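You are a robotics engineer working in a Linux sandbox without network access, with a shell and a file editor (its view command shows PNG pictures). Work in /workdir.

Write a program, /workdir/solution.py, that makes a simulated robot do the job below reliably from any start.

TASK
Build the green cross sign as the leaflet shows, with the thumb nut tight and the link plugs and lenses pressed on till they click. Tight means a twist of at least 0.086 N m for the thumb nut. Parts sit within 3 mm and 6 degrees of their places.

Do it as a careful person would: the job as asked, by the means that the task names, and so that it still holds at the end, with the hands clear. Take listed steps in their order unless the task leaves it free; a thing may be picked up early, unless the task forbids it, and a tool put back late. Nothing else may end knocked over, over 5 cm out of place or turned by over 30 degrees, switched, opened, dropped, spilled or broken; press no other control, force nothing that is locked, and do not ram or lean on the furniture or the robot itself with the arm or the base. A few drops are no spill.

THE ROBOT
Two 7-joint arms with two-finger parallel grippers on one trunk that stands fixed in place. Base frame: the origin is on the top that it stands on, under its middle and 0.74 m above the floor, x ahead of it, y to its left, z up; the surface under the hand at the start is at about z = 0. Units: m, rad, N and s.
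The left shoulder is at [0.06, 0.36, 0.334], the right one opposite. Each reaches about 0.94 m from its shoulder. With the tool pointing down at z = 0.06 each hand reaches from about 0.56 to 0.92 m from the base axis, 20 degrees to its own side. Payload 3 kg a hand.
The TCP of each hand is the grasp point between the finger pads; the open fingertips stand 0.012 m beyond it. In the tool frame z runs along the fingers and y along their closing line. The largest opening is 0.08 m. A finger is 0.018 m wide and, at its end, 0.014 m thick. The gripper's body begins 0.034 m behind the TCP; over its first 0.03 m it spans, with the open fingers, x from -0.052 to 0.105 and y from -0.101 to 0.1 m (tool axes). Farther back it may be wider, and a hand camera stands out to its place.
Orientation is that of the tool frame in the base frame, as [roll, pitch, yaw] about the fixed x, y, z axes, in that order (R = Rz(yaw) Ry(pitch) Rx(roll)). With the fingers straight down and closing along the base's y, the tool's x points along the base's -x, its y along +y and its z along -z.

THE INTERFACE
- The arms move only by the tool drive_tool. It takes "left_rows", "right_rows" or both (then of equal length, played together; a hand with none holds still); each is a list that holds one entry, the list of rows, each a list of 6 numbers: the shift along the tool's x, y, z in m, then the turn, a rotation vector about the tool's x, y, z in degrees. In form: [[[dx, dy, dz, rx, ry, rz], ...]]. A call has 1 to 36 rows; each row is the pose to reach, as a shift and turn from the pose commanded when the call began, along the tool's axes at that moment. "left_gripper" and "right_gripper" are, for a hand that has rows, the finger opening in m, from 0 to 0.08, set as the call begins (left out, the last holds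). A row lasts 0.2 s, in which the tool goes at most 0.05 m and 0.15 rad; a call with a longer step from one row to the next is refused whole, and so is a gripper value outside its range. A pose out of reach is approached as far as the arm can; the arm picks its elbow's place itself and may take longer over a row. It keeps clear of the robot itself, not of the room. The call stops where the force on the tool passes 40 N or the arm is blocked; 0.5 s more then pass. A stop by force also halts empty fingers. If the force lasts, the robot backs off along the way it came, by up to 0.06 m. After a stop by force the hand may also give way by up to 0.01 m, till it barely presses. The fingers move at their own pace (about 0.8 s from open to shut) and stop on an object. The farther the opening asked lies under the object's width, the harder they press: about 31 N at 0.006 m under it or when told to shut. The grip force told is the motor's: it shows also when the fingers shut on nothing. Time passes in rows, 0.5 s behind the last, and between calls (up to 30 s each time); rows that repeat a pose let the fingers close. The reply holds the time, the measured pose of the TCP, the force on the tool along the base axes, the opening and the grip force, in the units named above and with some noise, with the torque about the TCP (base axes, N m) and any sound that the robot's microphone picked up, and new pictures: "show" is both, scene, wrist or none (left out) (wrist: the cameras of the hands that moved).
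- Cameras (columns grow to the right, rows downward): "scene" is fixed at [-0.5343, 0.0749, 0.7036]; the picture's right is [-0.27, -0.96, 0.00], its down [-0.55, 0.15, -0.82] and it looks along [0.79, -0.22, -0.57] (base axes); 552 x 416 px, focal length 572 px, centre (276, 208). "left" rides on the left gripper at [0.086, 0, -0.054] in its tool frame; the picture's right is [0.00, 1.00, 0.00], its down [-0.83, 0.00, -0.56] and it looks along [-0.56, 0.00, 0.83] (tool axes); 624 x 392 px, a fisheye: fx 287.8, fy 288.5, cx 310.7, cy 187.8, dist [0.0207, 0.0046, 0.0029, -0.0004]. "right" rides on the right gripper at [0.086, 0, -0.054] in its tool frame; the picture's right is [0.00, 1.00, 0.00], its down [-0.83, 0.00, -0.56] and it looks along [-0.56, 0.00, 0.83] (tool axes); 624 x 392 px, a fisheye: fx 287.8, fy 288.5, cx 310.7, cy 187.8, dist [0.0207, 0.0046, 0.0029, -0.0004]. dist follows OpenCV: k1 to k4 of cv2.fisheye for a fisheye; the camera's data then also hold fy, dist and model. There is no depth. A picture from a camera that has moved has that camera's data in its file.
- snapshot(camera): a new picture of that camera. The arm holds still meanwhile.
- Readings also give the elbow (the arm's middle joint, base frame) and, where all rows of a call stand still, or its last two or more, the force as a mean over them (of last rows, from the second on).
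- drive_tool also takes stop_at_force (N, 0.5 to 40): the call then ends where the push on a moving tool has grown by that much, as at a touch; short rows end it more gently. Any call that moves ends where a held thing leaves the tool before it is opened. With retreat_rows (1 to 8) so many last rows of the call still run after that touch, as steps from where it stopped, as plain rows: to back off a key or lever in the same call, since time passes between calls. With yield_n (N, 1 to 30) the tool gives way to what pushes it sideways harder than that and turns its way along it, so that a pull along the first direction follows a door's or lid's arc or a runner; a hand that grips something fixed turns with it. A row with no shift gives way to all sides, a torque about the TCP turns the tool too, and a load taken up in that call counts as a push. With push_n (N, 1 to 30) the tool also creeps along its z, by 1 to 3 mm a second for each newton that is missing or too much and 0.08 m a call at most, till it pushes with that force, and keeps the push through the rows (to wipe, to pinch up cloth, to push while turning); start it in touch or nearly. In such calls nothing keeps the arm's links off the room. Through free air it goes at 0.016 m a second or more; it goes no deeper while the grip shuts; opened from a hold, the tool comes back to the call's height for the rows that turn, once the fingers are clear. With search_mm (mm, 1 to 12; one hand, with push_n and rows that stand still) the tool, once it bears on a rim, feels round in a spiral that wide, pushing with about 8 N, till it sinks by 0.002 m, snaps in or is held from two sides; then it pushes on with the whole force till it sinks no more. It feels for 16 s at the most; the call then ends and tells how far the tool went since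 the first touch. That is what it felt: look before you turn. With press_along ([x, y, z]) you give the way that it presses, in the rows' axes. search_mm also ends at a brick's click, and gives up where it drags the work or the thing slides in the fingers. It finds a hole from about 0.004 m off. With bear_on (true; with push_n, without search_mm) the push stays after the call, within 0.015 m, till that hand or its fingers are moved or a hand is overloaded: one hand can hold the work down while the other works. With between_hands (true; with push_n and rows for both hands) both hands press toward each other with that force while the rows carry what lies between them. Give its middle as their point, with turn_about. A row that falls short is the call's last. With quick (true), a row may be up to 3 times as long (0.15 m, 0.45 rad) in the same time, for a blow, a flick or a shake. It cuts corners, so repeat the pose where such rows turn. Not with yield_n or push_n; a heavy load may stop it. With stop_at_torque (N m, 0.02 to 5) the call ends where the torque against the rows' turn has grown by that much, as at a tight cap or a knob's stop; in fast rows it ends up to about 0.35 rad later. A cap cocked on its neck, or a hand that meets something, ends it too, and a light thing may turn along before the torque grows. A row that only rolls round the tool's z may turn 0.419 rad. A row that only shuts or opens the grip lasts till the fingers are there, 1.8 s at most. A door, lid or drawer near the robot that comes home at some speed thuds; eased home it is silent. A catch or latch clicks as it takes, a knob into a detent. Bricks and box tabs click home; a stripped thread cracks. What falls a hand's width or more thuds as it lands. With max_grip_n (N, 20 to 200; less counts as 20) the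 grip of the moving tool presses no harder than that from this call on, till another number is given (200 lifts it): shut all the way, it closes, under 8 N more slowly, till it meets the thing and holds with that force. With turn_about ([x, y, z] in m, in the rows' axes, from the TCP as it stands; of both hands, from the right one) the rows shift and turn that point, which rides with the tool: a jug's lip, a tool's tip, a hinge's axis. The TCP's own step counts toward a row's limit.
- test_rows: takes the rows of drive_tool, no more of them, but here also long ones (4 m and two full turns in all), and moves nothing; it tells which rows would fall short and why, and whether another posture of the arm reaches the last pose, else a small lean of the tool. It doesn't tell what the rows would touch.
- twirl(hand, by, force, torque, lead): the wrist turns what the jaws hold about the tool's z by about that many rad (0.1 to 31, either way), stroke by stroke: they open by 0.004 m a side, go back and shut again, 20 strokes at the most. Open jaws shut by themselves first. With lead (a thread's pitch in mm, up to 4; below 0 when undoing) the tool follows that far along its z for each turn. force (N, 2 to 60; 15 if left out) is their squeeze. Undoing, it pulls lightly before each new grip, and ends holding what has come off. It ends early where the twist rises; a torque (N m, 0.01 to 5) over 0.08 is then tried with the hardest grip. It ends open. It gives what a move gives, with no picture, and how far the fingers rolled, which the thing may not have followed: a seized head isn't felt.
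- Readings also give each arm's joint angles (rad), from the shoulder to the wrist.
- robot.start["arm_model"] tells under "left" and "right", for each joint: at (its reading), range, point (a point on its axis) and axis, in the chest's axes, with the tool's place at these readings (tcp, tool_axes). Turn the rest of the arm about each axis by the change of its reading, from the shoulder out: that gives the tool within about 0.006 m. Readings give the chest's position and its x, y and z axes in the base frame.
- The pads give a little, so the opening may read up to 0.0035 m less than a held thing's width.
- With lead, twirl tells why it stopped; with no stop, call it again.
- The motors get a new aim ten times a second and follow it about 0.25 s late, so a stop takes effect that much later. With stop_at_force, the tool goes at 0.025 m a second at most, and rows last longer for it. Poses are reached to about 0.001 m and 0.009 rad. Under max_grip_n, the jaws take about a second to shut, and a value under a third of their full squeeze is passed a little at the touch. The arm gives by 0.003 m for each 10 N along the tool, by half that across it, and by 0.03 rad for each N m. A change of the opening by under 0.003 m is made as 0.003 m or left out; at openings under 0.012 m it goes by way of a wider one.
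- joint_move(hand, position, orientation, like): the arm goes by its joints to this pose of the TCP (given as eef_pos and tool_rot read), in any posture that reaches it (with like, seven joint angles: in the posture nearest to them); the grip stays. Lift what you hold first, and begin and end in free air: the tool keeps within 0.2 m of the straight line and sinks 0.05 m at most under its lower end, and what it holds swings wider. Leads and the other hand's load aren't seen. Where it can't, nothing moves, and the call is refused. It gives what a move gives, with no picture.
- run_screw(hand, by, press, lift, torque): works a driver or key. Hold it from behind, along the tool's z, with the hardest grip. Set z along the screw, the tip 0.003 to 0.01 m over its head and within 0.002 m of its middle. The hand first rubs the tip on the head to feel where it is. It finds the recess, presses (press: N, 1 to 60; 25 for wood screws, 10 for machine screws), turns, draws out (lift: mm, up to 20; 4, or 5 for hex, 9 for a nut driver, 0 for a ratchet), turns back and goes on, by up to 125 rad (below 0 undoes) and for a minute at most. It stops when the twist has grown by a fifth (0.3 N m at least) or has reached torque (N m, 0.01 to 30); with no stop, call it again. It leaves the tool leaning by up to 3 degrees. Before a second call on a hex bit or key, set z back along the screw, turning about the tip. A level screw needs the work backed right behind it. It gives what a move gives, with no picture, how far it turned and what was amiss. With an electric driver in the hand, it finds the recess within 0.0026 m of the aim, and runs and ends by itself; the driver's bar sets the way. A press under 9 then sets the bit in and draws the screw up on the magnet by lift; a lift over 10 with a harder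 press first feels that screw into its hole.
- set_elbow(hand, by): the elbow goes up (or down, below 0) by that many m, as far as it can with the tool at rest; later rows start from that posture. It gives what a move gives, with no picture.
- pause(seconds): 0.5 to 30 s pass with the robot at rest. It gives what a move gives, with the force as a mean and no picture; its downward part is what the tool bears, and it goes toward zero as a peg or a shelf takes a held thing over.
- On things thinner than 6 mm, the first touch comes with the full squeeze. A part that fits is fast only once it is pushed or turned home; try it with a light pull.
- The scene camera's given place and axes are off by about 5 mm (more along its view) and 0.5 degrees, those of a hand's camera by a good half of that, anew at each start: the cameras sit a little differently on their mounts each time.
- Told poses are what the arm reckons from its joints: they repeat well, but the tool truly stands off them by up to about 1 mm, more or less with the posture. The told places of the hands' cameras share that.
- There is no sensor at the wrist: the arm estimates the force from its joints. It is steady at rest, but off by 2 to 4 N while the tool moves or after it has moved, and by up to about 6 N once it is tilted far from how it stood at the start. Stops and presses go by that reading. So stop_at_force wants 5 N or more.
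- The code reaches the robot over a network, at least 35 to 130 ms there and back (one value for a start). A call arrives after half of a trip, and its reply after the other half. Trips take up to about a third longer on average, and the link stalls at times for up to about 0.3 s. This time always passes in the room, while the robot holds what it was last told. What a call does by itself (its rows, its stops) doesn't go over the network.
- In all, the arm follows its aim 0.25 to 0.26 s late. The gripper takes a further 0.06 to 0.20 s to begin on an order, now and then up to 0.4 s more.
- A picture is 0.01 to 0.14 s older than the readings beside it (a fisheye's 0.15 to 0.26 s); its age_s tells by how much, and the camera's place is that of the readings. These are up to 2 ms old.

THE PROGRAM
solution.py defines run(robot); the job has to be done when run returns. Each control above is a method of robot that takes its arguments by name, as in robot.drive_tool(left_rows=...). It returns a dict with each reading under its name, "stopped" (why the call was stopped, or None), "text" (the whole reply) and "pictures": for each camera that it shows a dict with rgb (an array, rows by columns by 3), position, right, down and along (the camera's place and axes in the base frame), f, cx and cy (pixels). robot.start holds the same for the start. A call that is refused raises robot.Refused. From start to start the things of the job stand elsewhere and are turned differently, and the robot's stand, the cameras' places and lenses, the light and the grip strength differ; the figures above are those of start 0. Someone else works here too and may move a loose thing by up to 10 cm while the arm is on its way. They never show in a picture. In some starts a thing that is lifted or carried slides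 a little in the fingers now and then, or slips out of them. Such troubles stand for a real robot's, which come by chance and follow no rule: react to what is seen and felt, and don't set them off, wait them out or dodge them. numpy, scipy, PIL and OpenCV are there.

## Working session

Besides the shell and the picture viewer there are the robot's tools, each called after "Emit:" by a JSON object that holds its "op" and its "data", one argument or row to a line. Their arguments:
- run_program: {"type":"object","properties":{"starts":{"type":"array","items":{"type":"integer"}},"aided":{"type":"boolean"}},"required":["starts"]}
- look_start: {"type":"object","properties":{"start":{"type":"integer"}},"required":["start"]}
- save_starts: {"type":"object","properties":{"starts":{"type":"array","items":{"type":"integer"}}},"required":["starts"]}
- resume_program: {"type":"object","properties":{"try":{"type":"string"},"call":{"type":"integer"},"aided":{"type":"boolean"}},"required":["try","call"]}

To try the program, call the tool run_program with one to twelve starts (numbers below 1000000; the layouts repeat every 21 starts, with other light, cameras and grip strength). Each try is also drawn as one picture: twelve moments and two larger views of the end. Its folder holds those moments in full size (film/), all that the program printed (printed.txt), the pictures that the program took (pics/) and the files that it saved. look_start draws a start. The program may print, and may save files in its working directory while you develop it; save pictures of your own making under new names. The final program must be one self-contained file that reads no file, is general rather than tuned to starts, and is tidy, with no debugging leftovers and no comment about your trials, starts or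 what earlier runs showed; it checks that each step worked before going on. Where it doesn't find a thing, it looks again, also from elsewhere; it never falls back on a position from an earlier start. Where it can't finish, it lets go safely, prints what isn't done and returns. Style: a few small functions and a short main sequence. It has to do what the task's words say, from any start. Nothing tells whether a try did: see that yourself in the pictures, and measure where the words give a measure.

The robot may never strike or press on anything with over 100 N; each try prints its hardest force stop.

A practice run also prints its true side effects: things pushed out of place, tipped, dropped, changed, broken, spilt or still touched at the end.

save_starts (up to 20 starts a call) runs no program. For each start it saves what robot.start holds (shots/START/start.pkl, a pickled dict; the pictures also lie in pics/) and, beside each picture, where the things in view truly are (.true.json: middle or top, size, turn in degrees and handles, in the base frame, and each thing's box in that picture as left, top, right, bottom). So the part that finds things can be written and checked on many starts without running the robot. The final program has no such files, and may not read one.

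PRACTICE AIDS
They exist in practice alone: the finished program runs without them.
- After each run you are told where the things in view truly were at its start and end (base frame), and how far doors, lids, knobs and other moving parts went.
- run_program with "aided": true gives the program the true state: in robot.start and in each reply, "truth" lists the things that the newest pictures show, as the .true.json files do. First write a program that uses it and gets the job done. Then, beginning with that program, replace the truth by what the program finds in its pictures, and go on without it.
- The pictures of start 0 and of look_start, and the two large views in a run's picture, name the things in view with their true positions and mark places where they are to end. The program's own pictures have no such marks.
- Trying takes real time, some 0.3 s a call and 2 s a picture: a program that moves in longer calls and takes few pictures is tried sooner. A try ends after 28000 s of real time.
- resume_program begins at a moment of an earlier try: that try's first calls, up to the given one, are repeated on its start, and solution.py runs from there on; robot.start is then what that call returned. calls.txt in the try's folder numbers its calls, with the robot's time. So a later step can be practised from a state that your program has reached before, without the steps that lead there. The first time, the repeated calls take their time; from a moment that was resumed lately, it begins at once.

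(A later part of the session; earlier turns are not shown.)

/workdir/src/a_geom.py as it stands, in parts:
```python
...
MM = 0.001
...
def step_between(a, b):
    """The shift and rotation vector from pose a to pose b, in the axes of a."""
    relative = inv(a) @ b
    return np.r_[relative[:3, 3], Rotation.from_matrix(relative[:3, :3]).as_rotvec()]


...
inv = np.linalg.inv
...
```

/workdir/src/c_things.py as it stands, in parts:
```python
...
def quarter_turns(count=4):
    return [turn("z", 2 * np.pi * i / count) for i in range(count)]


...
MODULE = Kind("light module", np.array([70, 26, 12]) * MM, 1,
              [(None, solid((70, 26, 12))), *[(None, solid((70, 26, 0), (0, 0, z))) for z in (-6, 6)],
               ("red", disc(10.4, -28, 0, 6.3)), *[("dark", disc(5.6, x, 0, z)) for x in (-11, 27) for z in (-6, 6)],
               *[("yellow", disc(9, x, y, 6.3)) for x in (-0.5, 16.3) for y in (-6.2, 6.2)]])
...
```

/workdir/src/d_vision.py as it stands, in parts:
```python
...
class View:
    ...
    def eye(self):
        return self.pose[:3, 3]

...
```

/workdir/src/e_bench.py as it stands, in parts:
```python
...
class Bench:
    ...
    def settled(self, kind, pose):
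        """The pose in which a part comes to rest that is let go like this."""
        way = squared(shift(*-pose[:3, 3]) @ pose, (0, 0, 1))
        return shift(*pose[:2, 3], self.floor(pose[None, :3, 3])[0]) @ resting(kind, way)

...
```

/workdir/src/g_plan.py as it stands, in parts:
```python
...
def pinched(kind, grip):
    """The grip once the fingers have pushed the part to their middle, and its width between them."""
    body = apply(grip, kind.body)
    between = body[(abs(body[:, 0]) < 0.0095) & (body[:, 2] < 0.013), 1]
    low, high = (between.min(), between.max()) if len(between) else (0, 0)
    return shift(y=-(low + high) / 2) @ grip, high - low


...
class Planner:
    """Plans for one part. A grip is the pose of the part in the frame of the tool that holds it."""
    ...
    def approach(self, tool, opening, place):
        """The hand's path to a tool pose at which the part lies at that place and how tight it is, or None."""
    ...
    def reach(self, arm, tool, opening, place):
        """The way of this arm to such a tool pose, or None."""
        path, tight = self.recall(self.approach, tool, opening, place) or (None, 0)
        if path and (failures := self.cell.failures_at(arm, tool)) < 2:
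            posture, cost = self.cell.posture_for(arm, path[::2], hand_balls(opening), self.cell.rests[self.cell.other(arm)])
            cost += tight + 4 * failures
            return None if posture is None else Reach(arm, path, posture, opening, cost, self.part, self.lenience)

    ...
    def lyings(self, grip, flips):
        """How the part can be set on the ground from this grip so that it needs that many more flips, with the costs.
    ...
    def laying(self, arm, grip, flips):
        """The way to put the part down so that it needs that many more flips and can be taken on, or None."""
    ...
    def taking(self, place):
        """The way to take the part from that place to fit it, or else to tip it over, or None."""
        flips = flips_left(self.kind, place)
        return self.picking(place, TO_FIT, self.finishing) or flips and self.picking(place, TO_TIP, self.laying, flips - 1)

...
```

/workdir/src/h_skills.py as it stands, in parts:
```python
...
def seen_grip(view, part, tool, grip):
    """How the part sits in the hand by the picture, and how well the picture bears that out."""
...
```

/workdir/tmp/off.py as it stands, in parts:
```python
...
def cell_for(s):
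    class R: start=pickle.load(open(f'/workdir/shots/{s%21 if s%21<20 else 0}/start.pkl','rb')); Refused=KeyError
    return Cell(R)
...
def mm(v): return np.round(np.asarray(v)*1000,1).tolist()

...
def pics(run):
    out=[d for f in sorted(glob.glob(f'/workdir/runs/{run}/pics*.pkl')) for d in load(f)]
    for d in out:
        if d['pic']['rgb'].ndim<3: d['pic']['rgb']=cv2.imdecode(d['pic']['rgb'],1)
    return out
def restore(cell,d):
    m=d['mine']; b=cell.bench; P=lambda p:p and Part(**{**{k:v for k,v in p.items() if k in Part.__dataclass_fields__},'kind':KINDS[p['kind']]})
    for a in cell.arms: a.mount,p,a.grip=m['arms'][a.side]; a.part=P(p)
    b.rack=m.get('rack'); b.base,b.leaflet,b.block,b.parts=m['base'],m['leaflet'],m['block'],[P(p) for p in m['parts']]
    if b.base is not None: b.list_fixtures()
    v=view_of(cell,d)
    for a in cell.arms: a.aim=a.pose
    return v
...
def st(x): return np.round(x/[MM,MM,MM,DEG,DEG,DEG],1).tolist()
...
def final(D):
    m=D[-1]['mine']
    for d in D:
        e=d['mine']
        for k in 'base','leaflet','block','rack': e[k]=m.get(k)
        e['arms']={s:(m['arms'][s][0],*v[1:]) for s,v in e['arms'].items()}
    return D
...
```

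```bash
cd /workdir && cat src/h_skills.py src/dev.py
```

```text
# ---------------------------------------------------------------- looking about

OUTLOOKS = {"left": [(0.5, 0.2, -30), (0.25, 0.13, -75)],
            "right": [(0.66, -0.3, 0), (0.42, -0.52, -15), (0.28, -0.56, -130), (0.2, -0.06, 110), (0.42, -0.15, 35)]}
SWIVELS = 0, 30, -30


def look(cell, arm):
    arm.drive([arm.aim])
    return View(arm, cell.robot.snapshot(camera=arm.side)["pictures"][arm.side], cell.hiding_balls(arm))


def look_from(cell, arm, poses):
    """The views from those of the poses that the hand gets to."""
    cell.park(cell.other(arm))
    for pose in poses:
        with suppress(Setback):
            cell.travel(arm, pose)
            yield look(cell, arm)


def overview(cell, height, swivel):
    for arm in cell.arms:
        yield from look_from(cell, arm, [shift(x, y, height) @ turn("yz", [15 * DEG, (heading + swivel) * DEG]) @ DOWN
                                         for x, y, heading in OUTLOOKS[arm.side]])


def circle(cell, place):
    """Views of a place from up to four sides."""
    views = {}
    for height, arm in itertools.product((0.17, 0.3), sorted(cell.arms, key=cell.parked)):
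        for eighth in 0, 2, 4, 6, 1, 3, 5, 7:
            pose = shift(*place[:2], height) @ turn("z", eighth * np.pi / 4) @ shift(-0.25 * height) @ DOWN
            untaken = all((eighth + side) % 8 not in views for side in (-1, 0, 1))
            if untaken and cell.posture_for(arm, [pose], None, cell.rests[cell.other(arm)], 0.025)[0] is not None:
                views.update(zip([eighth], look_from(cell, arm, [pose])))
        if len(views) > 2:
            break
    return list(views.values())


def survey(cell):
    """Finds the base and what stands round it, how the cameras sit on the hands, and the loose parts."""
    bench, views = cell.bench, []
    for arm in cell.arms:
        arm.move(shift(z=max(0, 0.36 - arm.pose[2, 3])) @ arm.pose)
    for swivel in SWIVELS:
        views += overview(cell, 0.33, swivel)
        if views and bench.find_fixtures(views):
            break
    else:
        raise Setback("the base and the leaflet are not both in sight")
    above = shift(*bench.base[:2, 3], 0.15)
    for arm, headings in (cell.right, (120, -50)), (cell.left, (-150, 20)):
        views += look_from(cell, arm, [above @ turn("z", heading * DEG) @ shift(0.025) @ DOWN for heading in headings])
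    bench.base = calibrate(cell.arms, views, bench.base)
    bench.find_fixtures(views)
    for view in views:
        bench.notice(view)


def track_down(cell, kind, views, centre, half):
    """Looks closely at the traces that the views show of a part which may lie any way up, till it is found."""
    bench, found, close_by = cell.bench, [], half < 0.3
    for place in bench.traces(views, kind, centre, half) + [centre] if views else []:
        if close_views := views if close_by and norm((place - centre)[:2]) < 0.06 else circle(cell, place):
            found.append(bench.identify(close_views, kind, place))
            if found[-1].match > 0.62:
                break
    if found and (part := max(found, key=lambda part: part.match)).match > 0.42:
        note("found", kind.name, part.place, part.pose[2, :3], part.match, part.lead, part.tumbled)
        bench.admit([part])


def search(cell, kind, attempt):
    """Looks from more and more places till as many parts of this kind are known as are still wanted."""
    busy, views = [arm for arm in cell.arms if not cell.parked(arm)], []
    sights = itertools.chain(*[look_from(cell, arm, [shift(z=0.25 - arm.aim[2, 3]) @ arm.aim]) for arm in busy],
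                             overview(cell, (0.25, 0.33)[attempt % 2], SWIVELS[attempt % 3]))
    while len(cell.bench.loose(kind)) < cell.bench.wanted(kind):
        if not (view := next(sights, None)):
            return track_down(cell, kind, views, cell.bench.base[:3, 3], 0.42)
        cell.bench.notice(view)
        views.append(view)


# ---------------------------------------------------------------- handling

def retreat(way):
    arm = way.arm
    if arm.part is None and arm.width < way.opening - 2 * MM:
        arm.set_fingers(way.opening)
    for raised in way.path[1:-1]:
        arm.move(shift(z=max(0, raised[2, 3] - arm.aim[2, 3])) @ arm.aim, 0.015)
    arm.move(way.path[0], 0.015)


@contextmanager
def visit(cell, way):
    """Brings the hand to the start of its way, and back there once the work is done or has failed."""
    arm = way.arm
    try:
        if arm.part is None:
            arm.set_fingers(way.opening)
        cell.travel(arm, start := way.path[0], way.posture)
        try:
            yield
        finally:
            if not near(arm.aim, start, 5 * MM, 3 * DEG):
                retreat(way)
    except (Setback, cell.robot.Refused):
        cell.failures.append((arm, way.path[-1]))
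        raise


def lower(arm, pose, stride, force=7):
    """Goes gently toward the pose, and tells how far the hand stays short of it."""
    poses = line(arm.aim, pose, stride)
    for first in range(0, len(poses), 36):
        if arm.drive(poses[first:first + 36], stop_at_force=force)["stopped"]:
            break
    return norm(arm.pose[:3, 3] - pose[:3, 3])


def descend(cell, way, part, place, grip):
    """Aims the way anew, at the part at this place in this grip, and goes down it; tells how far the hand stays short."""
    aimed = Planner(cell, part, way.lenience + MM).reach(way.arm, place @ inv(grip), way.opening, place)
    if not aimed:
        raise Setback(f"there is less room round the {part.kind.name} than it seemed")
    way.path = aimed.path
    if lower(way.arm, way.path[1], 5 * MM) > 3 * MM:
        raise Setback(f"something is in the way of the {way.arm.side} hand")
    return lower(way.arm, way.path[2], 2 * MM if way.arm.part else 4 * MM)


def find_again(cell, arm, part):
    """The part as a new picture shows it."""
    bench, kind, expected, part.seen_from = cell.bench, part.kind, part.pose, AFAR
    bench.notice(look(cell, arm))
    for seen in bench.loose(kind):
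        if seen.doubtful and norm(seen.place - expected[:3, 3]) < 0.04:
            bench.parts.remove(seen)
        elif seen.lies_at(expected):
            seen.pose = seen.turned_like(expected)
            note("seen", part.kind.name, step_between(expected, seen.pose), seen.match, seen.lead)
            return seen
    if len(bench.loose(kind)) < bench.wanted(kind):
        raise Mishap(f"the {kind.name} is not where it was", kind, expected[:3, 3])
    raise Setback(f"the {kind.name} does not lie as it seemed to")


def shut_on(arm, part):
    grip, width = pinched(part.kind, inv(arm.pose) @ part.pose)
    arm.set_fingers(0)
    if not part.kind.size[abs(grip[1, :3]).argmax()] - 5 * MM < arm.width < width + 3 * MM:
        raise Mishap(f"the fingers did not shut on the {part.kind.name}", part.kind, part.place)
    arm.part, arm.grip = part, grip


def square_on(kind, grip):
    return kind is NUT or abs(grip[1, :3]).max() > 0.995


def likely_grips(kind, tool, grip):
    """The grip as it was, and as it may be once the part has slid or has been squared by the pads."""
    for start in [grip] + [pinched(kind, squared(grip, (0, 1, 0)))[0]] * (not square_on(kind, grip)):
        for aside, pitch, sag in itertools.product((0, -6, 6), (0, -12, 12), (0, 4, 8, -4)):
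            yield shift((aside - sag * tool[2, 0]) * MM, 0, -sag * tool[2, 2] * MM) @ turn("y", pitch * DEG) @ start


def seen_grip(view, part, tool, grip):
    """How the part sits in the hand by the picture, and how well the picture bears that out."""
    kind, best = part.kind, (-np.inf, 0, grip)
    for start in likely_grips(kind, tool, grip):
        spread = (0.6, 0.3, 0.8, 0.1, 2, 0.1) if square_on(kind, start) else (2, 1, 2, 4, 4, 6)
        for end, lead in zip(quarter_turns(2 if kind is LONG_LENS else 1), (0, part.lead + 5)):
            pose = fit([view], kind, tool @ start @ end, spread, axes=tool[:3, :3], reaches=(16, 8, 4, 2))
            (match, votes, _), before = agreement(view, kind, pose), tool @ grip @ end
            surprise = norm(np.r_[(pose - before)[:3, 3] / [MM, MM, 3 * MM], step_between(before, pose)[3:] / (2 * DEG)])
            seen = inv(tool) @ pose
            seen[1, 3] = start[1, 3]
            best = max(best, (votes - lead - surprise * (1 + 0.025 * abs(votes)), match, seen), key=lambda verdict: verdict[0])
        if best[1] > 0.5 and near(best[2], grip, 1.5 * MM, 3 * DEG):
            break
    return best[2], best[1]


def check_grip(cell, arm):
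    view, before = look(cell, arm), arm.grip
    arm.grip, match = seen_grip(view, arm.part, arm.pose, arm.grip)
    note("grip", arm.part.kind.name, step_between(np.eye(4), arm.grip @ inv(before)), (match, 0))


def let_go(cell, arm, opening):
    arm.part.pose, arm.part.seen_from = arm.pose @ arm.grip, AFAR
    cell.bench.parts.append(arm.part)
    arm.part = None
    arm.set_fingers(opening)


def pick_up(cell, way, part):
    arm, grip = way.arm, inv(way.path[-1]) @ part.pose
    cell.park(cell.other(arm))
    with visit(cell, way):
        part = find_again(cell, arm, part)
        short = descend(cell, way, part, part.pose, grip)
        cell.bench.parts.remove(part)
        if short > 2 * MM:
            raise Mishap(f"the fingers met something on their way to the {part.kind.name}", part.kind, part.place)
        shut_on(arm, part)
        look(cell, arm)
    check_grip(cell, arm)


def put_down(cell, way):
    arm, part, place = way.arm, way.arm.part, way.path[-1] @ way.arm.grip
    cell.park(cell.other(arm))
    with visit(cell, way):
        check_grip(cell, arm)
        short = descend(cell, way, part, place, arm.grip)
        note("laid", short, flips_left(part.kind, place))
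        let_go(cell, arm, way.opening)
        part.pose, part.tumbled = cell.bench.settled(part.kind, place), flips_left(part.kind, place) > 0
    del cell.failures[:1]
    if part.misfits:
        cell.bench.parts.remove(part)
        raise Mishap(f"the {part.kind.name} did not sit in the hand as it seemed to", part.kind, part.place)


def drag(cell, way, pull):
    arm = way.arm
    cell.park(cell.other(arm))
    with visit(cell, way):
        if lower(arm, shift(z=-8 * MM) @ way.path[-1], 2 * MM, 6) < 0.015:
            arm.drive(line(arm.aim, pull @ arm.aim, 3 * MM), push_n=6)


def hand_over(cell, passing):
    giver, taker = passing.giver.arm, passing.taker.arm
    part, grip = giver.part, inv(passing.taker.path[-1]) @ passing.giver.path[-1] @ giver.grip
    cell.park(taker)
    with visit(cell, passing.giver):
        giver.move(passing.giver.path[-1])
        with visit(cell, passing.taker):
            check_grip(cell, giver)
            part.pose = fit([look(cell, taker)], part.kind, giver.pose @ giver.grip, (0.4,) * 6)
            note("passed", step_between(giver.pose @ giver.grip, part.pose))
            taker.move(part.pose @ inv(grip) @ shift(z=-0.025), 0.015)
            if lower(taker, part.pose @ inv(grip), 4 * MM) > 2 * MM:
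                raise Setback("the hands met each other")
            shut_on(taker, part)
            giver.part = None
            giver.set_fingers(giver.width + 0.01)
            giver.move(passing.giver.path[0], 0.015)


def twirl(arm, turns, force):
    """Turns the nut along its thread; tells by how many turns, and whether the twist stopped it."""
    reply = arm.read(arm.robot.twirl(hand=arm.side, by=2 * np.pi * turns, force=force, torque=NUT_TWIST,
                                     lead=float(np.sign(turns) * NUT_PITCH / MM)))
    arm.aim = arm.pose
    return abs(reply["fingers rolled"]) / (2 * np.pi), "twist" in str(reply["stopped"])


def tighten(arm, nut, seat):
    """Turns the nut down the stud and tells whether it is tight in its seat. One that binds early is undone again."""
    travel = nut.place[2] - seat[2, 3]
    for _ in range(6):
        pose = squared(arm.aim, (0, 0, 1))
        pose[:3, 3] = *nut.place[:2], seat[2, 3] + max(travel, 0) + 8 * MM
        arm.move(pose)
        turns, stopped = twirl(arm, 4, 15)
        travel -= turns * NUT_PITCH
        note("turned", turns, travel)
        if stopped and travel < 3 * MM:
            return True
        if stopped:
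            twirl(arm, -4.9, 40)
            break
    return False


def press(arm, force):
    lower(arm, shift(z=-0.028) @ arm.aim, 0.8 * MM, force)


def press_from_above(arm, kind, seat):
    """Presses on the part with the shut fingertips, here and there along it, till it clicks."""
    above = shift(*seat[:3, 3] - arm.aim[:3, 3] + [0, 0, kind.size[2] / 2 + 0.022]) @ arm.aim
    arm.move(shift(z=above[2, 3] - arm.aim[2, 3]) @ arm.aim, 0.01)
    arm.set_fingers(0)
    for outward in 0.28, 0, 0.4, -0.25, 0.15, 0.35, -0.1:
        arm.move(start := shift(*seat[:3, 0] * outward * kind.size[0]) @ above, 0.01)
        press(arm, 32)
        arm.move(start, 0.01)
        note("pressed", outward, arm.clicked)
        if arm.clicked:
            break


def sits_right(cell, view, part, seat):
    """Whether the picture shows the part in its seat, and the right way round."""
    kind, boxes = part.kind, cell.bench.boxes(part)
    poses = [fit([view], kind, seat @ way, (1, 1, 0.3, 0.3, 0.3, 2), boxes, reaches=(4, 2)) for way in ways_to_lie(kind)]
    match, votes, _ = np.transpose([agreement(view, kind, pose, boxes) for pose in poses])
    note("seated", step_between(seat, Part(kind, poses[votes.argmax()]).turned_like(seat)), (match[votes.argmax()], np.ptp(sorted(votes)[-2:])))
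    return match[votes.argmax()] > 0.35 and near(Part(kind, poses[votes.argmax()]).turned_like(seat), seat, 3 * MM, 5 * DEG)


def insert(cell, way):
    arm, part, kind, place = way.arm, way.arm.part, way.arm.part.kind, way.path[-1] @ way.arm.grip
    seat = min(cell.bench.free_seats(part), key=lambda seat: norm((seat - place)[:3, 3]))

    def height():
        return (arm.pose @ arm.grip)[2, 3] - seat[2, 3]

    cell.park(cell.other(arm))
    part.misfits += 1
    with visit(cell, way):
        check_grip(cell, arm)
        arm.clicked = False
        short = descend(cell, way, part, place, arm.grip)
        note("short", short)
        if short > 2.5 * MM:
            arm.drive([arm.aim] * 3, push_n=12, search_mm=1 + 2 * part.misfits)
            note("searched", step_between(way.path[-1], arm.pose))
        if height() > {NUT: 8, PLUG: 6}.get(kind, 4) * MM and not arm.clicked:
            raise Setback(f"the {kind.name} did not go into its seat")
        if kind in CLICKING:
            press(arm, 30)
        note("home", step_between(place, arm.pose @ arm.grip))
        let_go(cell, arm, way.opening)
        if kind in CLICKING and not arm.clicked:
            press_from_above(arm, kind, seat)
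        fast = tighten(arm, part, seat) if kind is NUT else arm.clicked
    look(cell, arm) if kind not in (DRIVER, MODULE) else note
    if not (sits_right(cell, look(cell, arm), part, seat) if kind in (DRIVER, MODULE) else fast):
        cell.bench.parts.remove(part)
        raise Mishap(f"the {kind.name} does not sit right", kind, seat[:3, 3])
    part.pose, part.fitted = seat, True


# ---------------------------------------------------------------- the job

def fetch(cell, kind, attempt):
    """Picks up a part of this kind, first one that lies on the sign; failing that, makes room round one."""
    search(cell, kind, attempt)
    bench, lenience = cell.bench, min(attempt / 2, 2) * MM
    if not (parts := sorted(bench.loose(kind), key=lambda part: -part.credit)[:bench.wanted(kind)]):
        raise Setback(f"no {kind.name} is in sight")
    parts.sort(key=lambda part: norm(part.place - bench.base[:3, 3]) - part.match)
    on_board = [part for part in parts if bench.floor(part.place[None])[0]]
    neighbours = [other for other in bench.parts if not other.fitted and other.kind is not kind and attempt % 3 == 2
                  and any(gap_to_box(np.r_[part.place, kind.size[0] / 2][None], other.boxes[0]) < 0.02 * min(attempt, 4) for part in parts)]
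    for choice, step in [*itertools.product((on_board, parts), (Planner.taking, Planner.freeing)), (neighbours, Planner.freeing)]:
        if way := cheapest((step(Planner(cell, part, lenience), part.pose) for part in choice), 3):
            return pick_up(cell, way, way.part)
    stuck = parts[attempt % len(parts)]
    if pull := attempt > 2 and next(Planner(cell, stuck, lenience).dragging(stuck.pose), None):
        drag(cell, *pull)
    bench.parts = [replace(part, seen_from=AFAR) for part in bench.parts if part is not stuck]
    del cell.failures[:2]
    raise Mishap(f"no {kind.name} can be grasped where it lies", kind, stuck.place)


def lay_aside(cell, arm):
    for lenience, flips in sorted(itertools.product(range(4), range(3)), key=lambda pair: pair[0] + 1.5 * pair[1]):
        if way := Planner(cell, arm.part, lenience * MM).laying(arm, arm.grip, flips):
            return put_down(cell, way)
    raise Setback(f"there is no place for the {arm.part.kind.name}")


def carry_on(cell, arm, kind):
    """Takes the held part to its seat, or else to the other hand, or else to where it can be taken anew."""
    due = arm.part.kind is kind and arm.part.misfits < 2
    if way := due and Planner(cell, arm.part, MM).finishing(arm, arm.grip):
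        (hand_over if isinstance(way, Pass) else insert)(cell, way)
    else:
        lay_aside(cell, arm)


def fit_one(cell, kind):
    wanted, attempts, setbacks, mishap = cell.bench.wanted(kind), itertools.count(), [], None
    for _ in range(60):
        try:
            if lost := mishap:
                mishap = None
                track_down(cell, lost.kind, circle(cell, lost.place), lost.place, 0.25)
            elif holding := [arm for arm in cell.arms if arm.part]:
                carry_on(cell, holding[0], kind)
            else:
                fetch(cell, kind, next(attempts))
        except (Setback, cell.robot.Refused) as setback:
            note("SETBACK", setback)
            setbacks.append(setback)
            mishap = setback if isinstance(setback, Mishap) else None
        if cell.bench.wanted(kind) < wanted:
            return
        if len(setbacks) > 15:
            raise Setback(setbacks[-1])
    raise Setback(f"the {kind.name} could not be brought to its seat")


def withdraw(cell):
    """Puts down what the hands still hold and takes them clear."""
    for arm in sorted(cell.arms, key=lambda arm: not arm.part) * 2:
        with suppress(Setback, cell.robot.Refused):
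            if arm.part:
                lay_aside(cell, arm)
            cell.park(arm)


def run(robot):
    cell = Cell(robot)
    try:
        survey(cell)
        for kind, count in KIT.items():
            for _ in range(count):
                fit_one(cell, kind)
    except Setback as setback:
        missing = ", ".join(f"{kind.name} ({count})" for kind in KIT if (count := cell.bench.wanted(kind)))
        print(f"Stopped because {setback}. Not fitted: {missing}.")
    withdraw(cell)


import pickle, time, io, traceback
CELLS = []
_init = Cell.__init__
def _new(self, robot): _init(self, robot); CELLS.append(self)
Cell.__init__ = _new
def MINE():
    c = CELLS[-1]; b = c.bench; P = lambda p: p and {**vars(p), 'kind': p.kind.name}
    return dict(arms={a.side: (a.mount, P(a.part), a.grip) for a in c.arms}, base=b.base, leaflet=b.leaflet, block=b.block, rack=b.rack, parts=[P(p) for p in b.parts])
LOG = open('log.txt', 'w')
def log(*a):
    print(*[np.round(x, 4).tolist() if isinstance(x, (np.ndarray, float)) else x for x in a], file=LOG, flush=True)
class Spy:
    def __init__(s, robot): s.r = robot; s.n = 0; s.t = time.process_time(); s.start = robot.start; s.Refused = robot.Refused; s.last = dict(robot.start)
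    def __getattr__(s, name):
        def f(**kw):
            s.n += 1; cpu = round(time.process_time() - s.t, 1)
            side = kw.get('hand') or kw.get('camera') or ('left' if 'left_rows' in kw else 'right')
            short = {k: (np.round(v[0][-1], 4).tolist() + [len(v[0])] if k.endswith('rows') else np.round(v, 3).tolist() if not isinstance(v, str) else v) for k, v in kw.items()}
            try: r = getattr(s.r, name)(**kw)
            except s.Refused as e:
                log('#', s.n, name, short, 'REFUSED', e); raise
            s.last.update(r); s.t = time.process_time()
            extra = ' | '.join(l for l in r['text'].split('\n') if not l.startswith(('left_', 'right_', 'chest', 'clock', 'taken', 'left joints', 'right joints')))
            if 'clock' in r and side != 'scene': log('#', s.n, r['clock'], name, short, '->', r[side + '_eef_pos'], 'F', r[side + '_ft_force'], 'M', r[side + '_moment'], 'w', r[side + '_width'], r[side + '_grasp_force'], 'q', r[side + '_joint angles'], r['stopped'], extra, f'cpu{cpu}' * (cpu > 0))
            else: log('#', s.n, name, short, extra)
            for c, p in r.get('pictures', {}).items():
                with open(f'pics{s.n // 150:02d}.pkl', 'ab') as out: pickle.dump(dict(n=s.n, cam=c, tag=[f.name for f in traceback.extract_stack()[-7:-2]], pic={**p, 'rgb': cv2.imencode('.png', p['rgb'])[1]}, truth=r.get('truth'), mine=MINE(), state={k: v for k, v in s.last.items() if k not in ('pictures', 'text', 'truth')}), out)
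            return r
        return f
def note(*a):
    def f(x):
        if isinstance(x, np.ndarray) and x.shape == (6,): return np.round(x / [MM, MM, MM, DEG, DEG, DEG], 1).tolist()
        if isinstance(x, tuple): return [round(float(v), 2) for v in x]
        return x
    log('>>', *[f(x) for x in a])
_run = run
def run(robot):
    try: _run(Spy(robot))
    except Exception:
        log(traceback.format_exc()); raise
```

```bash
cd /workdir && ls; ls tmp; ls tries 2>/dev/null | tail -15; cat tmp/sm.py tmp/rt.py tmp/off.py tmp/lg.py; df -h . | tail -1
```

```text
log.txt
mk.sh
pics
runs
shots
solution.py
src
start0
tmp
a.png
b.png
base7.pkl
cal.pkl
cal_011_start15.pkl
cal_011_start16.pkl
cal_011_start2.pkl
cal_015_start0.pkl
cal_015_start1.pkl
cal_015_start10.pkl
cam.py
carry.py
clutter1.pkl
clutter10.pkl
clutter12.pkl
clutter15.pkl
clutter16.pkl
clutter18.pkl
clutter2.pkl
crop.py
dr.py
drops.py
droptest.py
e.py
e1.py
e_survey.py
ed.py
fin.py
fit0.py
g2.py
g3.py
good_026.py
good_030.py
gr.py
grips.py
guard.py
head.py
hunt.py
inhand.py
jm.py
kin0.py
lay.py
layouts.png
lg.py
lim.pkl
m_left0.png
m_left1.png
m_right0.png
m_right1.png
m_scene0.png
m_scene1.png
mem.txt
mont.py
moves.py
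n10.py
off.py
p.py
pf.py
pg.py
pl.py
prof
q4.py
r1.py
rb.pkl
rb.py
ref.py
reg.py
resume.py
routes.py
rt.py
score.pkl
score.py
seat.py
show.py
slides.py
sm.py
src_bak_023
stress.py
t.py
t2.py
td.py
tl.py
tm.py
track.py
truth.py
v.py
v2.py
x.py
import sys,re,numpy as np,glob
NM=(('driver block','dri'),('thumb nut','nut'),('light module','mod'),('link plug','plug'),('square lens','squ'),('long lens','lon'),('does not lie as it seemed to','differs'),('the ',''),(' out of fingers',''))
runs=[r.split('/')[1] for a in sys.argv[1:] for r in sorted(glob.glob(f'runs/{a}' if '_' in a else f'runs/{a}_*'))]
for f in runs:
    print('==',f[4:],end=': '); refs=0; kind=''; snaps=0
    for i,l in enumerate(open(f'runs/{f}/log.txt').read().split('\n'),1):
        if l.startswith('>>'):
            l=l[3:]
            for a,b in NM: l=l.replace(a,b)
            V=[np.array(eval(x)) for x in re.findall(r'\[[-\d., e]*,[-\d., e]*\]',l)]
            s=re.sub(r'-?\b0\.0\b','0',l).replace(', ',' ')
            if l.startswith('seen'): kind=l.split()[1]
            elif l.startswith('SETBACK'): print(f'\n  {i}!!'+l[8:],end=' ')
            elif l.startswith('grip'):
                if np.linalg.norm(V[0][[0,2]])>3.5 or abs(V[0][3:]).max()>4 or V[1][0]<.4: print(f'{i}:{s}',end=' ')
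            elif l.startswith('short'):
                if float(l.split()[1])>(.008 if kind=='plug' else .0035) and kind!='nut': print(f'{i}:{kind} short{float(l.split()[1])*1e3:.0f}',end=' ')
            elif l.startswith(('searched','home','passed')):
                if np.linalg.norm(V[0][:2])>2.5 or abs(V[0][3:5]).max()>3 or l.startswith('home') and abs(V[0][2]-6*(kind=='nut'))>2: print(f'{i}:{kind} {s}',end=' ')
            elif l.startswith('seated'):
                if np.linalg.norm(V[0][:3])>2 or abs(V[0][3:]).max()>2.5 or V[1][0]<.4: print(f'{i}:{kind} {s}',end=' ')
            elif l.startswith('laid'): print('L' if float(l.split()[1])<.002 else f'{i}:{s}',end=' ')
            elif l.startswith(('turned','FORCED')): pass
            elif l.startswith('pressed 0.25 True'): print('P',end=' ')
            elif l.startswith('found'): print(f'{i}:found',np.round(V[0]*1e3).astype(int),V[1].round(1),l.split(']')[-1][:5],end=' ')
            else: print(f'{i}:{s}',end=' ')
        elif 'REFUSED' in l: refs+=1
        elif l.startswith('Traceback'): print('\nCRASH',open(f'runs/{f}/log.txt').read()[-700:])
        else:
            if m:=re.search(r'heard: ([^|]*)',l):
                if m[1].strip()=='snap': snaps+=1
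                else: print(f'{i}<{m[1]}>',end=' ')
            if (m:=re.search(r'stopped[^:]*: ([^;|]*)',l)) and not re.search('changed by as much|it sank and|twist at|left the tool',m[1]): print(f'{i}<{m[1][:60]}>',end=' ')
    print(f'| refs {refs} snaps {snaps}')
from off import *
def note(*a): pass
for a in sys.argv[1:]:
    run,n=a.split(':'); D=final(pics(run)); c=cell_for(int(run.split('start')[1])); d=[d for d in D if d['n']<=int(n)][-1]; v=restore(c,d); arm=v.arm
    P=Planner(c,arm.part,MM); w=P.finishing(arm,arm.grip) or Planner(c,arm.part).laying(arm,arm.grip,0)
    w=w.giver if isinstance(w,Pass) else w
    print(a,arm.posture.round(2),w.posture.round(2),mm(w.path[0][:3,3])); print((c.slack(arm,np.array([arm.posture,w.posture]),hand_margin=.025)*1e3).round().astype(int))
    for effort in ((100, 99), (250, 2.2), (600, 1.4)):
        t=time.time(); print(effort,[len(c.route(arm,w.posture,*effort)) for _ in range(4)],round((time.time()-t)/4,1))
    print((c.slack(arm,np.linspace(arm.posture,w.posture,30),hand_margin=.025).min(0)*1e3).round().astype(int))
import sys,pickle,time,types,glob
sys.path.insert(0,'/workdir/tmp')
from cam import load,mont
for f in sorted(glob.glob('/workdir/src/[a-z]_*.py')): exec(compile(open(f).read(),f,'exec'))
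def cell_for(s):
    class R: start=pickle.load(open(f'/workdir/shots/{s%21 if s%21<20 else 0}/start.pkl','rb')); Refused=KeyError
    return Cell(R)
def view_of(cell,d):
    for a in cell.arms: a.read(d['state'])
    a=cell.left if d['cam']=='left' else cell.right
    v=View(a,d['pic'],cell.hiding_balls(a)); v.raw=d['pic']['rgb']; v.d=d; return v
def draw(view,things,k=2,im=None):
    im=cv2.resize(np.ascontiguousarray(view.raw[...,::-1]),None,fx=k,fy=k,interpolation=cv2.INTER_CUBIC) if im is None else im
    for kind,pose in things:
        P,n,o,_=edges(view,kind,pose,2)
        if len(P):
            for p,e in zip(view.project(P),o): cv2.circle(im,tuple(np.round(((p+.5)*k-.5)*16).astype(int).tolist()),14,(255,255,0) if abs(e)<1.2 else (255,0,255),-1,cv2.LINE_AA,4)
    return im
def yaw(p): return round(float(np.degrees(np.arctan2(p[1,0],p[0,0]))),1)
def mm(v): return np.round(np.asarray(v)*1000,1).tolist()

KINDS={k.name:k for k in KIT}
def pics(run):
    out=[d for f in sorted(glob.glob(f'/workdir/runs/{run}/pics*.pkl')) for d in load(f)]
    for d in out:
        if d['pic']['rgb'].ndim<3: d['pic']['rgb']=cv2.imdecode(d['pic']['rgb'],1)
    return out
def restore(cell,d):
    m=d['mine']; b=cell.bench; P=lambda p:p and Part(**{**{k:v for k,v in p.items() if k in Part.__dataclass_fields__},'kind':KINDS[p['kind']]})
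    for a in cell.arms: a.mount,p,a.grip=m['arms'][a.side]; a.part=P(p)
    b.rack=m.get('rack'); b.base,b.leaflet,b.block,b.parts=m['base'],m['leaflet'],m['block'],[P(p) for p in m['parts']]
    if b.base is not None: b.list_fixtures()
    v=view_of(cell,d)
    for a in cell.arms: a.aim=a.pose
    return v
def bgr(d): return np.ascontiguousarray(d['pic']['rgb'][...,::-1])
def st(x): return np.round(x/[MM,MM,MM,DEG,DEG,DEG],1).tolist()
def true_part(t):
    k=KINDS[t['name']]; P=shift(*t['centre'])@turn('z',t['yaw']*DEG)
    if k is PLUG: P=P@turn('x',t['tilt']*DEG)@shift(z=.0045)
    p=Part(k,P); p.tilt=t['tilt']; p.foot=t['foot_top_z'][0]; return p
def true_parts(d): return [true_part(t) for t in d['truth'] or [] if t['name'] in KINDS]
def final(D):
    m=D[-1]['mine']
    for d in D:
        e=d['mine']
        for k in 'base','leaflet','block','rack': e[k]=m.get(k)
        e['arms']={s:(m['arms'][s][0],*v[1:]) for s,v in e['arms'].items()}
    return D
def short(k): return {'driver block':'dri','thumb nut':'nut','light module':'mod','link plug':'plug','square lens':'squ','long lens':'lon'}[k.name]
import sys,re
f,a,b=sys.argv[1],int(sys.argv[2]),int(sys.argv[3]); Q=len(sys.argv)>4
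for l in open(f'runs/{f}/log.txt').read().split('\n')[a-1:b]:
    if 'snapshot' in l: print('  snap',l.split()[1]); continue
    if not Q: l=re.sub(r" q \[[^]]*\]",'',l); l=re.sub(r", 'like': \[[^]]*\]",'',l); l=re.sub(r", 'orientation': \[[^]]*\]",'',l)
    l=re.sub(r" M \[[^]]*\]",'',l); l=re.sub(r"\| stopped.*",'',l)
    for x,y in (("'",''),('drive_tool ',''),('_rows',''),('-0.0,','0,'),(' 0.0,',' 0,'),('[0.0,','[0,'),(' None',''),(', ',' '),('position: ',''),('hand: ',''),('; the commanded pose is now the measured one',''),('0 0 0 0 0 0','still')): l=l.replace(x,y)
    print(l[:330])
/dev/vda        252G  8.8G   73G  11% /
```

```bash
cd /workdir && python3 tmp/sm.py 031_start57 | head -20; python3 tmp/lg.py 031_start57 280 315; cat tmp/show.py
```

```text
== start57: L L 310:grip mod [-2.2 -9.1 0.3 -7.2 -1.2 -19.3] [0.69 0] 
  311!!there is no place for mod 
  312!!there is no place for mod 
  313!!there is no place for mod 
  314!!there is no place for mod 
  315!!there is no place for mod 
  316!!there is no place for mod 
  317!!there is no place for mod 
  318!!there is no place for mod 
  319!!there is no place for mod 
  320!!there is no place for mod 
  321!!there is no place for mod 
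  322!!there is no place for mod 
  323!!there is no place for mod 
  324!!there is no place for mod 
  325!!there is no place for mod 
  326!!there is no place for mod | refs 0 snaps 0
>> grip light module [-0.5 0 2.2 0 0.4 -0.0] [0.84 0.0]
# 244 518.7 joint_move {left [0.307 -0.122 0.095]} -> [0.3072 -0.1224 0.0955] F [1.3 1.0 -2.3] w 0.025 31.4  cpu1.3
# 245 519.5 {left: [still 1]} -> [0.3072 -0.1223 0.0953] F [1.2 0.9 -2.2] w 0.025 31.9  
  snap 246
>> grip light module [-0.2 0 0 0 -0.5 0.0] [0.77 0.0]
# 247 521.5 {left: [0.0002 0 0.03 0.0287 0.5469 -0.0183 6] stop_at_force: 7} -> [0.3077 -0.1226 0.0653] F [0.4 -0.4 -1.2] w 0.025 32.1  cpu0.1
# 248 524.9 {left: [0 0 0.027 0 0 0 14] stop_at_force: 7} -> [0.3073 -0.1222 0.038] F [-1.0 2.1 -0.6] w 0.025 31.5  
>> short 0.0002
>> home [0.1 0.1 -0.1 0 0.3 0.0]
# 249 525.9 {left: [still 1] left_gripper: 0.032} -> [0.3073 -0.1225 0.0381] F [1.2 0.6 -0.5] w 0.032 0.0  
# 250 526.9 {left: [0 0 -0.027 0 0 0 2]} -> [0.3069 -0.1219 0.0654] F [1.2 -0.8 -1.5] w 0.032 0.1  
# 251 527.9 {left: [0 0 -0.03 0 0 0 2]} -> [0.307 -0.1219 0.0946] F [0.7 -0.2 -0.4] w 0.032 0.0  
# 252 528.7 {left: [still 1]} -> [0.307 -0.1222 0.0946] F [0.9 -0.4 -0.6] w 0.032 0.1  
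  snap 253
>> seated [-0.1 0.1 0 0 0.1 0.1] [0.94 45.9]
# 254 531.6 {left: [still 1] left_gripper: 0.047} -> [0.307 -0.1222 0.0946] F [0.7 -0.3 -0.3] w 0.047 0.0  cpu1.7
# 255 533.3 joint_move {left [0.263 -0.215 0.185]} -> [0.2625 -0.2154 0.1846] F [1.1 1.4 -1.3] w 0.047 0.1  cpu0.2
# 256 535.2 joint_move {left [0.205 -0.254 0.071]} -> [0.2048 -0.2539 0.0706] F [0.5 0.4 -2.5] w 0.047 0.1  
# 257 536.0 {left: [still 1]} -> [0.2049 -0.2541 0.0709] F [0.7 0 -2.3] w 0.047 0.1  
  snap 258
>> seen light module [0.9 0.2 0 0 0 0.1] 0.7902 177.6
# 259 538.5 {left: [0.0009 0.0001 0.0297 -0.0313 0.001 -0.0899 6] stop_at_force: 7} -> [0.2 -0.2616 0.0432] F [0.2 0.9 -1.7] w 0.047 0.0  cpu0.7
# 260 540.5 {left: [0.0092 0 0.0254 0 0 0 7] stop_at_force: 7} -> [0.1999 -0.2623 0.0158] F [0.7 1.1 -3.1] w 0.047 0.1  
# 261 541.7 {left: [still 1] left_gripper: 0.0} -> [0.1999 -0.2622 0.0155] F [1.8 2.1 -2.6] w 0.0255 32.3  
# 262 542.5 {left: [still 1]} -> [0.1999 -0.2622 0.0155] F [1.7 1.8 -2.5] w 0.0255 31.4  
  snap 263
# 264 543.6 {left: [-0.0092 0 -0.0254 0 0 0 2]} -> [0.2 -0.2619 0.043] F [0.3 0.6 -2.1] w 0.0255 32.1  
# 265 544.8 {left: [0 0 -0.03 0 0 0 3]} -> [0.2054 -0.2532 0.0704] F [-0.4 0.1 -2.1] w 0.0255 32.5  
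# 266 545.6 {left: [still 1]} -> [0.2055 -0.2535 0.0705] F [-0.6 0.4 -2.3] w 0.0255 31.8  
  snap 267
>> grip light module [-2.2 -9.1 0.3 -7.2 -1.2 -19.3] [0.69 0.0]
>> SETBACK there is no place for the light module
>> SETBACK there is no place for the light module
>> SETBACK there is no place for the light module
>> SETBACK there is no place for the light module
>> SETBACK there is no place for the light module
from off import *
# show.py RUN:n[:zoom] ... -> picture with my model (after next picture) and truth
ims=[]; cache={}
for a in sys.argv[1:]:
    run,n,*z=a.split(':'); n=int(n); z=float(z[0]) if z else 1
    D=cache.setdefault(run,None) or final(pics(run)); cache[run]=D; c=cell_for(int(run.split('start')[1]))
    d=[d for d in D if d['n']<=n][-1]; v=restore(c,d); arm=v.arm
    if not arm.part: c.bench.notice(v)
    things=[(p.kind,p.pose) for p in c.bench.parts]+([(arm.part.kind,arm.pose@arm.grip)] if arm.part else [])
    im=cv2.getRectSubPix(draw(v,things,z),(420,330),(312*z,(196 if z==1 else 235)*z)); cv2.putText(im,f"{run[9:]}/{d['n']}",(2,14),0,.5,(0,255,255),1); ims.append(im)
    print(a,'tool',mm(arm.pose[:3,3]),'true',[(t['name'][-4:],mm(t['centre']),t['yaw'],t['tilt']) for t in d['truth'] or [] if norm((np.array(t['centre'])-arm.pose[:3,3])[:2])<.05],'mine',[(short(k),mm(p[:3,3]),yaw(p)) for k,p in things if norm((p-arm.pose)[:2,3])<.05])
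cv2.imwrite('tmp/a.png',mont(ims,3))
```

```bash
cd /workdir && OMP_NUM_THREADS=1 python3 tmp/show.py 031_start57:258:1.5 031_start57:263:1.5 031_start57:267:1.5
```

```text
031_start57:258:1.5 tool [204.9, -254.1, 70.9] true [('dule', [179.0, -280.0, 6.0], 36.0, 0)] mine [('mod', [180.0, -278.5, 6.0], 36.3)]
031_start57:263:1.5 tool [199.9, -262.2, 15.5] true [('dule', [183.0, -288.0, 7.0], 58.0, 1)] mine [('mod', [180.0, -278.4, 5.7], 36.3)]
031_start57:267:1.5 tool [205.5, -253.5, 70.5] true [('dule', [189.0, -279.0, 61.0], 58.0, 1)] mine [('mod', [185.6, -269.7, 60.7], 36.3)]
```

View /workdir/tmp/a.png

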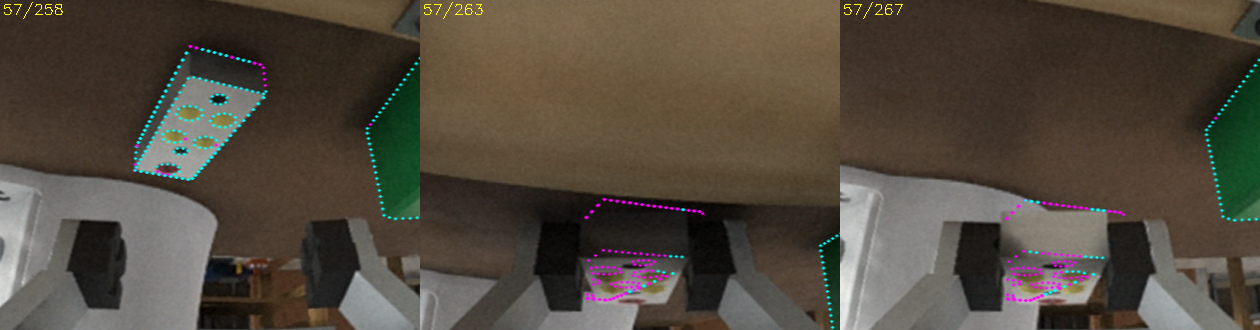

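```bash
cd /workdir && cat > tmp/x.py <<'E'
from off import *
def note(*a): pass
run='031_start57'; D=final(pics(run)); c=cell_for(57); d=[d for d in D if d['n']<=267][-1]; v=restore(c,d); arm=v.arm
print(st(step_between(np.eye(4),arm.grip)))
arm.grip,m=seen_grip(v,arm.part,arm.pose,arm.grip); print(arm.grip.round(3),m)
print(pinched(MODULE,arm.grip))
for len_ in (0,3):
  P=Planner(c,arm.part,len_*MM)
  print('stages',[(mm(s[:3,3]),round(k,1)) for s,k in P.stages])
  for fl in range(3): print(fl,[(l.round(2)[2].tolist(),k) for l,k in P.lyings(arm.grip,fl)])
  n=[0,0,0,0]
  for (lying,cost),e,(s,t) in itertools.product(P.lyings(arm.grip,0),quarter_turns(8),P.stages):
    place=s@e@lying; n[0]+=1
    if P.approach(place@inv(arm.grip),.036,place):
        n[1]+=1
        if P.reach(arm,place@inv(arm.grip),.036,place):
            n[2]+=1; n[3]+=bool(P.taking(c.bench.settled(MODULE,place)))
  print(n)
E
OMP_NUM_THREADS=1 python3 tmp/x.py
```

```text
[-19.4, -8.4, 17.5, -170.3, -32.9, 30.1]
[[ 0.947 -0.    -0.322 -0.025]
 [-0.    -1.     0.     0.   ]
 [-0.322 -0.    -0.947  0.019]
 [ 0.     0.     0.     1.   ]] 0.7005988023952096
(array([[ 9.46733154e-01, -2.14125358e-05, -3.22019153e-01,
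        -2.51243192e-02],
       [-1.49010423e-05, -1.00000000e+00,  2.26856847e-05,
         3.90333791e-07],
       [-3.22019153e-01, -1.66788688e-05, -9.46733154e-01,
         1.91479774e-02],
       [ 0.00000000e+00,  0.00000000e+00,  0.00000000e+00,
         1.00000000e+00]]), np.float64(0.02600045684452911))
stages [([233.1, -172.4, 12.0], np.float64(0.6)), ([357.7, -48.0, 12.0], np.float64(0.6)), ([482.0, -172.6, 12.0], np.float64(0.6)), ([262.3, 36.2, -0.0], np.float64(1.0)), ([148.9, -267.7, -0.0], np.float64(1.0)), ([357.5, -296.9, 12.0], np.float64(1.3))]
0 [([0.0, -0.0, 1.0, 0.01], 0.0)]
1 []
2 [([1.0, -0.0, -0.0, 0.04], 0.0), ([0.99, 0.0, 0.12, 0.04], 1.0), ([0.97, 0.0, 0.24, 0.04], 2.0)]
[48, 26, 22, 20]
stages [([233.1, -172.4, 12.0], np.float64(0.6)), ([357.7, -48.0, 12.0], np.float64(0.6)), ([482.0, -172.6, 12.0], np.float64(0.6)), ([262.3, 36.2, -0.0], np.float64(1.0)), ([148.9, -267.7, -0.0], np.float64(1.0)), ([357.5, -296.9, 12.0], np.float64(1.3))]
0 [([0.0, -0.0, 1.0, 0.01], 0.0)]
1 []
2 [([1.0, -0.0, -0.0, 0.04], 0.0), ([0.99, 0.0, 0.12, 0.04], 1.0), ([0.97, 0.0, 0.24, 0.04], 2.0)]
[48, 29, 25, 23]
```

```bash
cd /workdir && cat >> tmp/x.py <<'E'
print(Planner(c,arm.part,0).laying(arm,arm.grip,0))
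g=arm.grip
print(np.sqrt(max(0, 1 - abs(g[1, :3]).max() ** 2)))
E
OMP_NUM_THREADS=1 python3 tmp/x.py | tail -22; sed -n 309,340p runs/031_start57/log.txt | cut -c1-400; cat runs/031_start57/printed.txt; ls runs/031_start57
```

```text
       [0.01948198, 0.00938198, 0.0063    ],
       [0.01802208, 0.01035746, 0.0063    ],
       [0.0163    , 0.0107    , 0.0063    ],
       [0.01457792, 0.01035746, 0.0063    ],
       [0.01311802, 0.00938198, 0.0063    ],
       [0.01214254, 0.00792208, 0.0063    ],
       [0.0118    , 0.0062    , 0.0063    ],
       [0.01214254, 0.00447792, 0.0063    ],
       [0.01311802, 0.00301802, 0.0063    ],
       [0.01457792, 0.00204254, 0.0063    ],
       [0.0163    , 0.0017    , 0.0063    ],
       [0.01802208, 0.00204254, 0.0063    ],
       [0.01948198, 0.00301802, 0.0063    ],
       [0.02045746, 0.00447792, 0.0063    ]]))]), pose=array([[ 8.06285483e-01, -5.91526601e-01, -2.29108472e-06,
         1.80004944e-01],
       [ 5.91526601e-01,  8.06285483e-01, -7.14712684e-07,
        -2.78494341e-01],
       [ 2.27003991e-06, -7.78975093e-07,  1.00000000e+00,
         5.99959137e-03],
       [ 0.00000000e+00,  0.00000000e+00,  0.00000000e+00,
         1.00000000e+00]]), match=np.float64(0.7902416902584983), seen_from=np.float64(0.2990845592247081), lead=np.float64(177.60000000000002), tumbled=False, fitted=False, misfits=0), lenience=0)
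2.7141870984109773e-05
# 267 snapshot {'camera': 'left'} 
>> grip light module [-2.2, -9.1, 0.3, -7.2, -1.2, -19.3] [0.69, 0.0]
>> SETBACK there is no place for the light module
>> SETBACK there is no place for the light module
>> SETBACK there is no place for the light module
>> SETBACK there is no place for the light module
>> SETBACK there is no place for the light module
>> SETBACK there is no place for the light module
>> SETBACK there is no place for the light module
>> SETBACK there is no place for the light module
>> SETBACK there is no place for the light module
>> SETBACK there is no place for the light module
>> SETBACK there is no place for the light module
>> SETBACK there is no place for the light module
>> SETBACK there is no place for the light module
>> SETBACK there is no place for the light module
>> SETBACK there is no place for the light module
>> SETBACK there is no place for the light module
Stopped because there is no place for the light module. Not fitted: light module (1), link plug (4), square lens (1), long lens (4).
calls.txt
film
film.png
log.txt
pics
pics00.pkl
pics01.pkl
printed.txt
solution.py
```

```bash
cd /workdir && diff solution.py runs/031_start57/solution.py && echo same; tail -5 runs/031_start57/calls.txt | cut -c1-300; cat tmp/resume.py; cat tmp/t.py | head -40
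```

```text
same
263 542.6 s snapshot
264 543.6 s drive_tool
265 544.8 s drive_tool
266 545.6 s drive_tool
267 545.7 s snapshot

import glob
def restored(robot, run, n):
    best = None
    for f in sorted(glob.glob(f'/workdir/runs/{run}/pics*.pkl')):
        with open(f, 'rb') as h:
            while True:
                try: d = pickle.load(h)
                except EOFError: break
                if d['n'] <= n: best = d['mine']
    K = {k.name: k for k in KIT}; m = best; cell = Cell(robot); b = cell.bench
    P = lambda p: p and Part(**{**{k: v for k, v in p.items() if k in Part.__dataclass_fields__}, 'kind': K[p['kind']]})
    for a in cell.arms: a.mount, p, a.grip = m['arms'][a.side]; a.part = P(p)
    b.rack = m['rack']; b.base, b.leaflet, b.block, b.parts = m['base'], m['leaflet'], m['block'], [P(p) for p in m['parts']]
    b.list_fixtures()
    return cell

def _run(robot):
    cell = restored(robot, '027_start33', 598)
    cell.bench.parts = [p for p in cell.bench.parts if p.credit > 0.5]
    for _ in range(1):
        stuck = cell.bench.loose(MODULE)[0]
        note(stuck.place)
        drag(cell, *next(Planner(cell, stuck, MM).dragging(stuck.pose)))
        cell.bench.parts.remove(stuck)
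        track_down(cell, MODULE, circle(cell, stuck.place), stuck.place, 0.25)
    fit_one(cell, MODULE)
    withdraw(cell)
```

Emit:
{"op": "save_starts", "data": {
  "starts": [57]
}}

```text
shots/57: start.pkl, pics/000_scene.true.json, pics/000_right.true.json, pics/000_left.true.json
```

```bash
cd /workdir && sed -i "s#start=pickle.load(open(f'/workdir/shots/{s%21 if s%21<20 else 0}/start.pkl','rb'))#start=pickle.load(open(f'/workdir/shots/{s if glob.glob(f\"/workdir/shots/{s}\") else s%21 if s%21<20 else 0}/start.pkl','rb'))#" tmp/off.py && cat > tmp/x.py <<'E'
from off import *
def note(*a): pass
run='031_start57'; D=final(pics(run)); c=cell_for(57); d=[d for d in D if d['n']<=267][-1]; v=restore(c,d); arm=v.arm
arm.grip,m=seen_grip(v,arm.part,arm.pose,arm.grip); print(arm.grip.round(6),m)
print(pinched(MODULE,arm.grip)[1])
for len_ in (0,):
  P=Planner(c,arm.part,len_*MM)
  for fl in range(3): print(fl,[(l.round(2)[2].tolist(),k) for l,k in P.lyings(arm.grip,fl)])
  n=[0,0,0,0]
  for (lying,cost),e,(s,t) in itertools.product(P.lyings(arm.grip,0),quarter_turns(8),P.stages):
    place=s@e@lying; n[0]+=1
    if P.approach(place@inv(arm.grip),.036,place):
        n[1]+=1
        if P.reach(arm,place@inv(arm.grip),.036,place):
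            n[2]+=1; n[3]+=bool(P.taking(c.bench.settled(MODULE,place)))
  print(n)
E
OMP_NUM_THREADS=1 python3 tmp/x.py
```

```text
[[ 0.945644  0.022871 -0.324398 -0.023319]
 [ 0.023325 -0.999725 -0.002489 -0.008403]
 [-0.324366 -0.005213 -0.945917  0.017934]
 [ 0.        0.        0.        1.      ]] 0.6857142857142857
0.026463610279446673
0 [([0.0, 0.0, 1.0, 0.01], 0.0)]
1 []
2 [([1.0, -0.0, -0.0, 0.04], 0.0), ([0.99, -0.0, 0.12, 0.04], 1.0), ([0.97, -0.0, 0.24, 0.04], 2.0)]
[48, 0, 0, 0]
```

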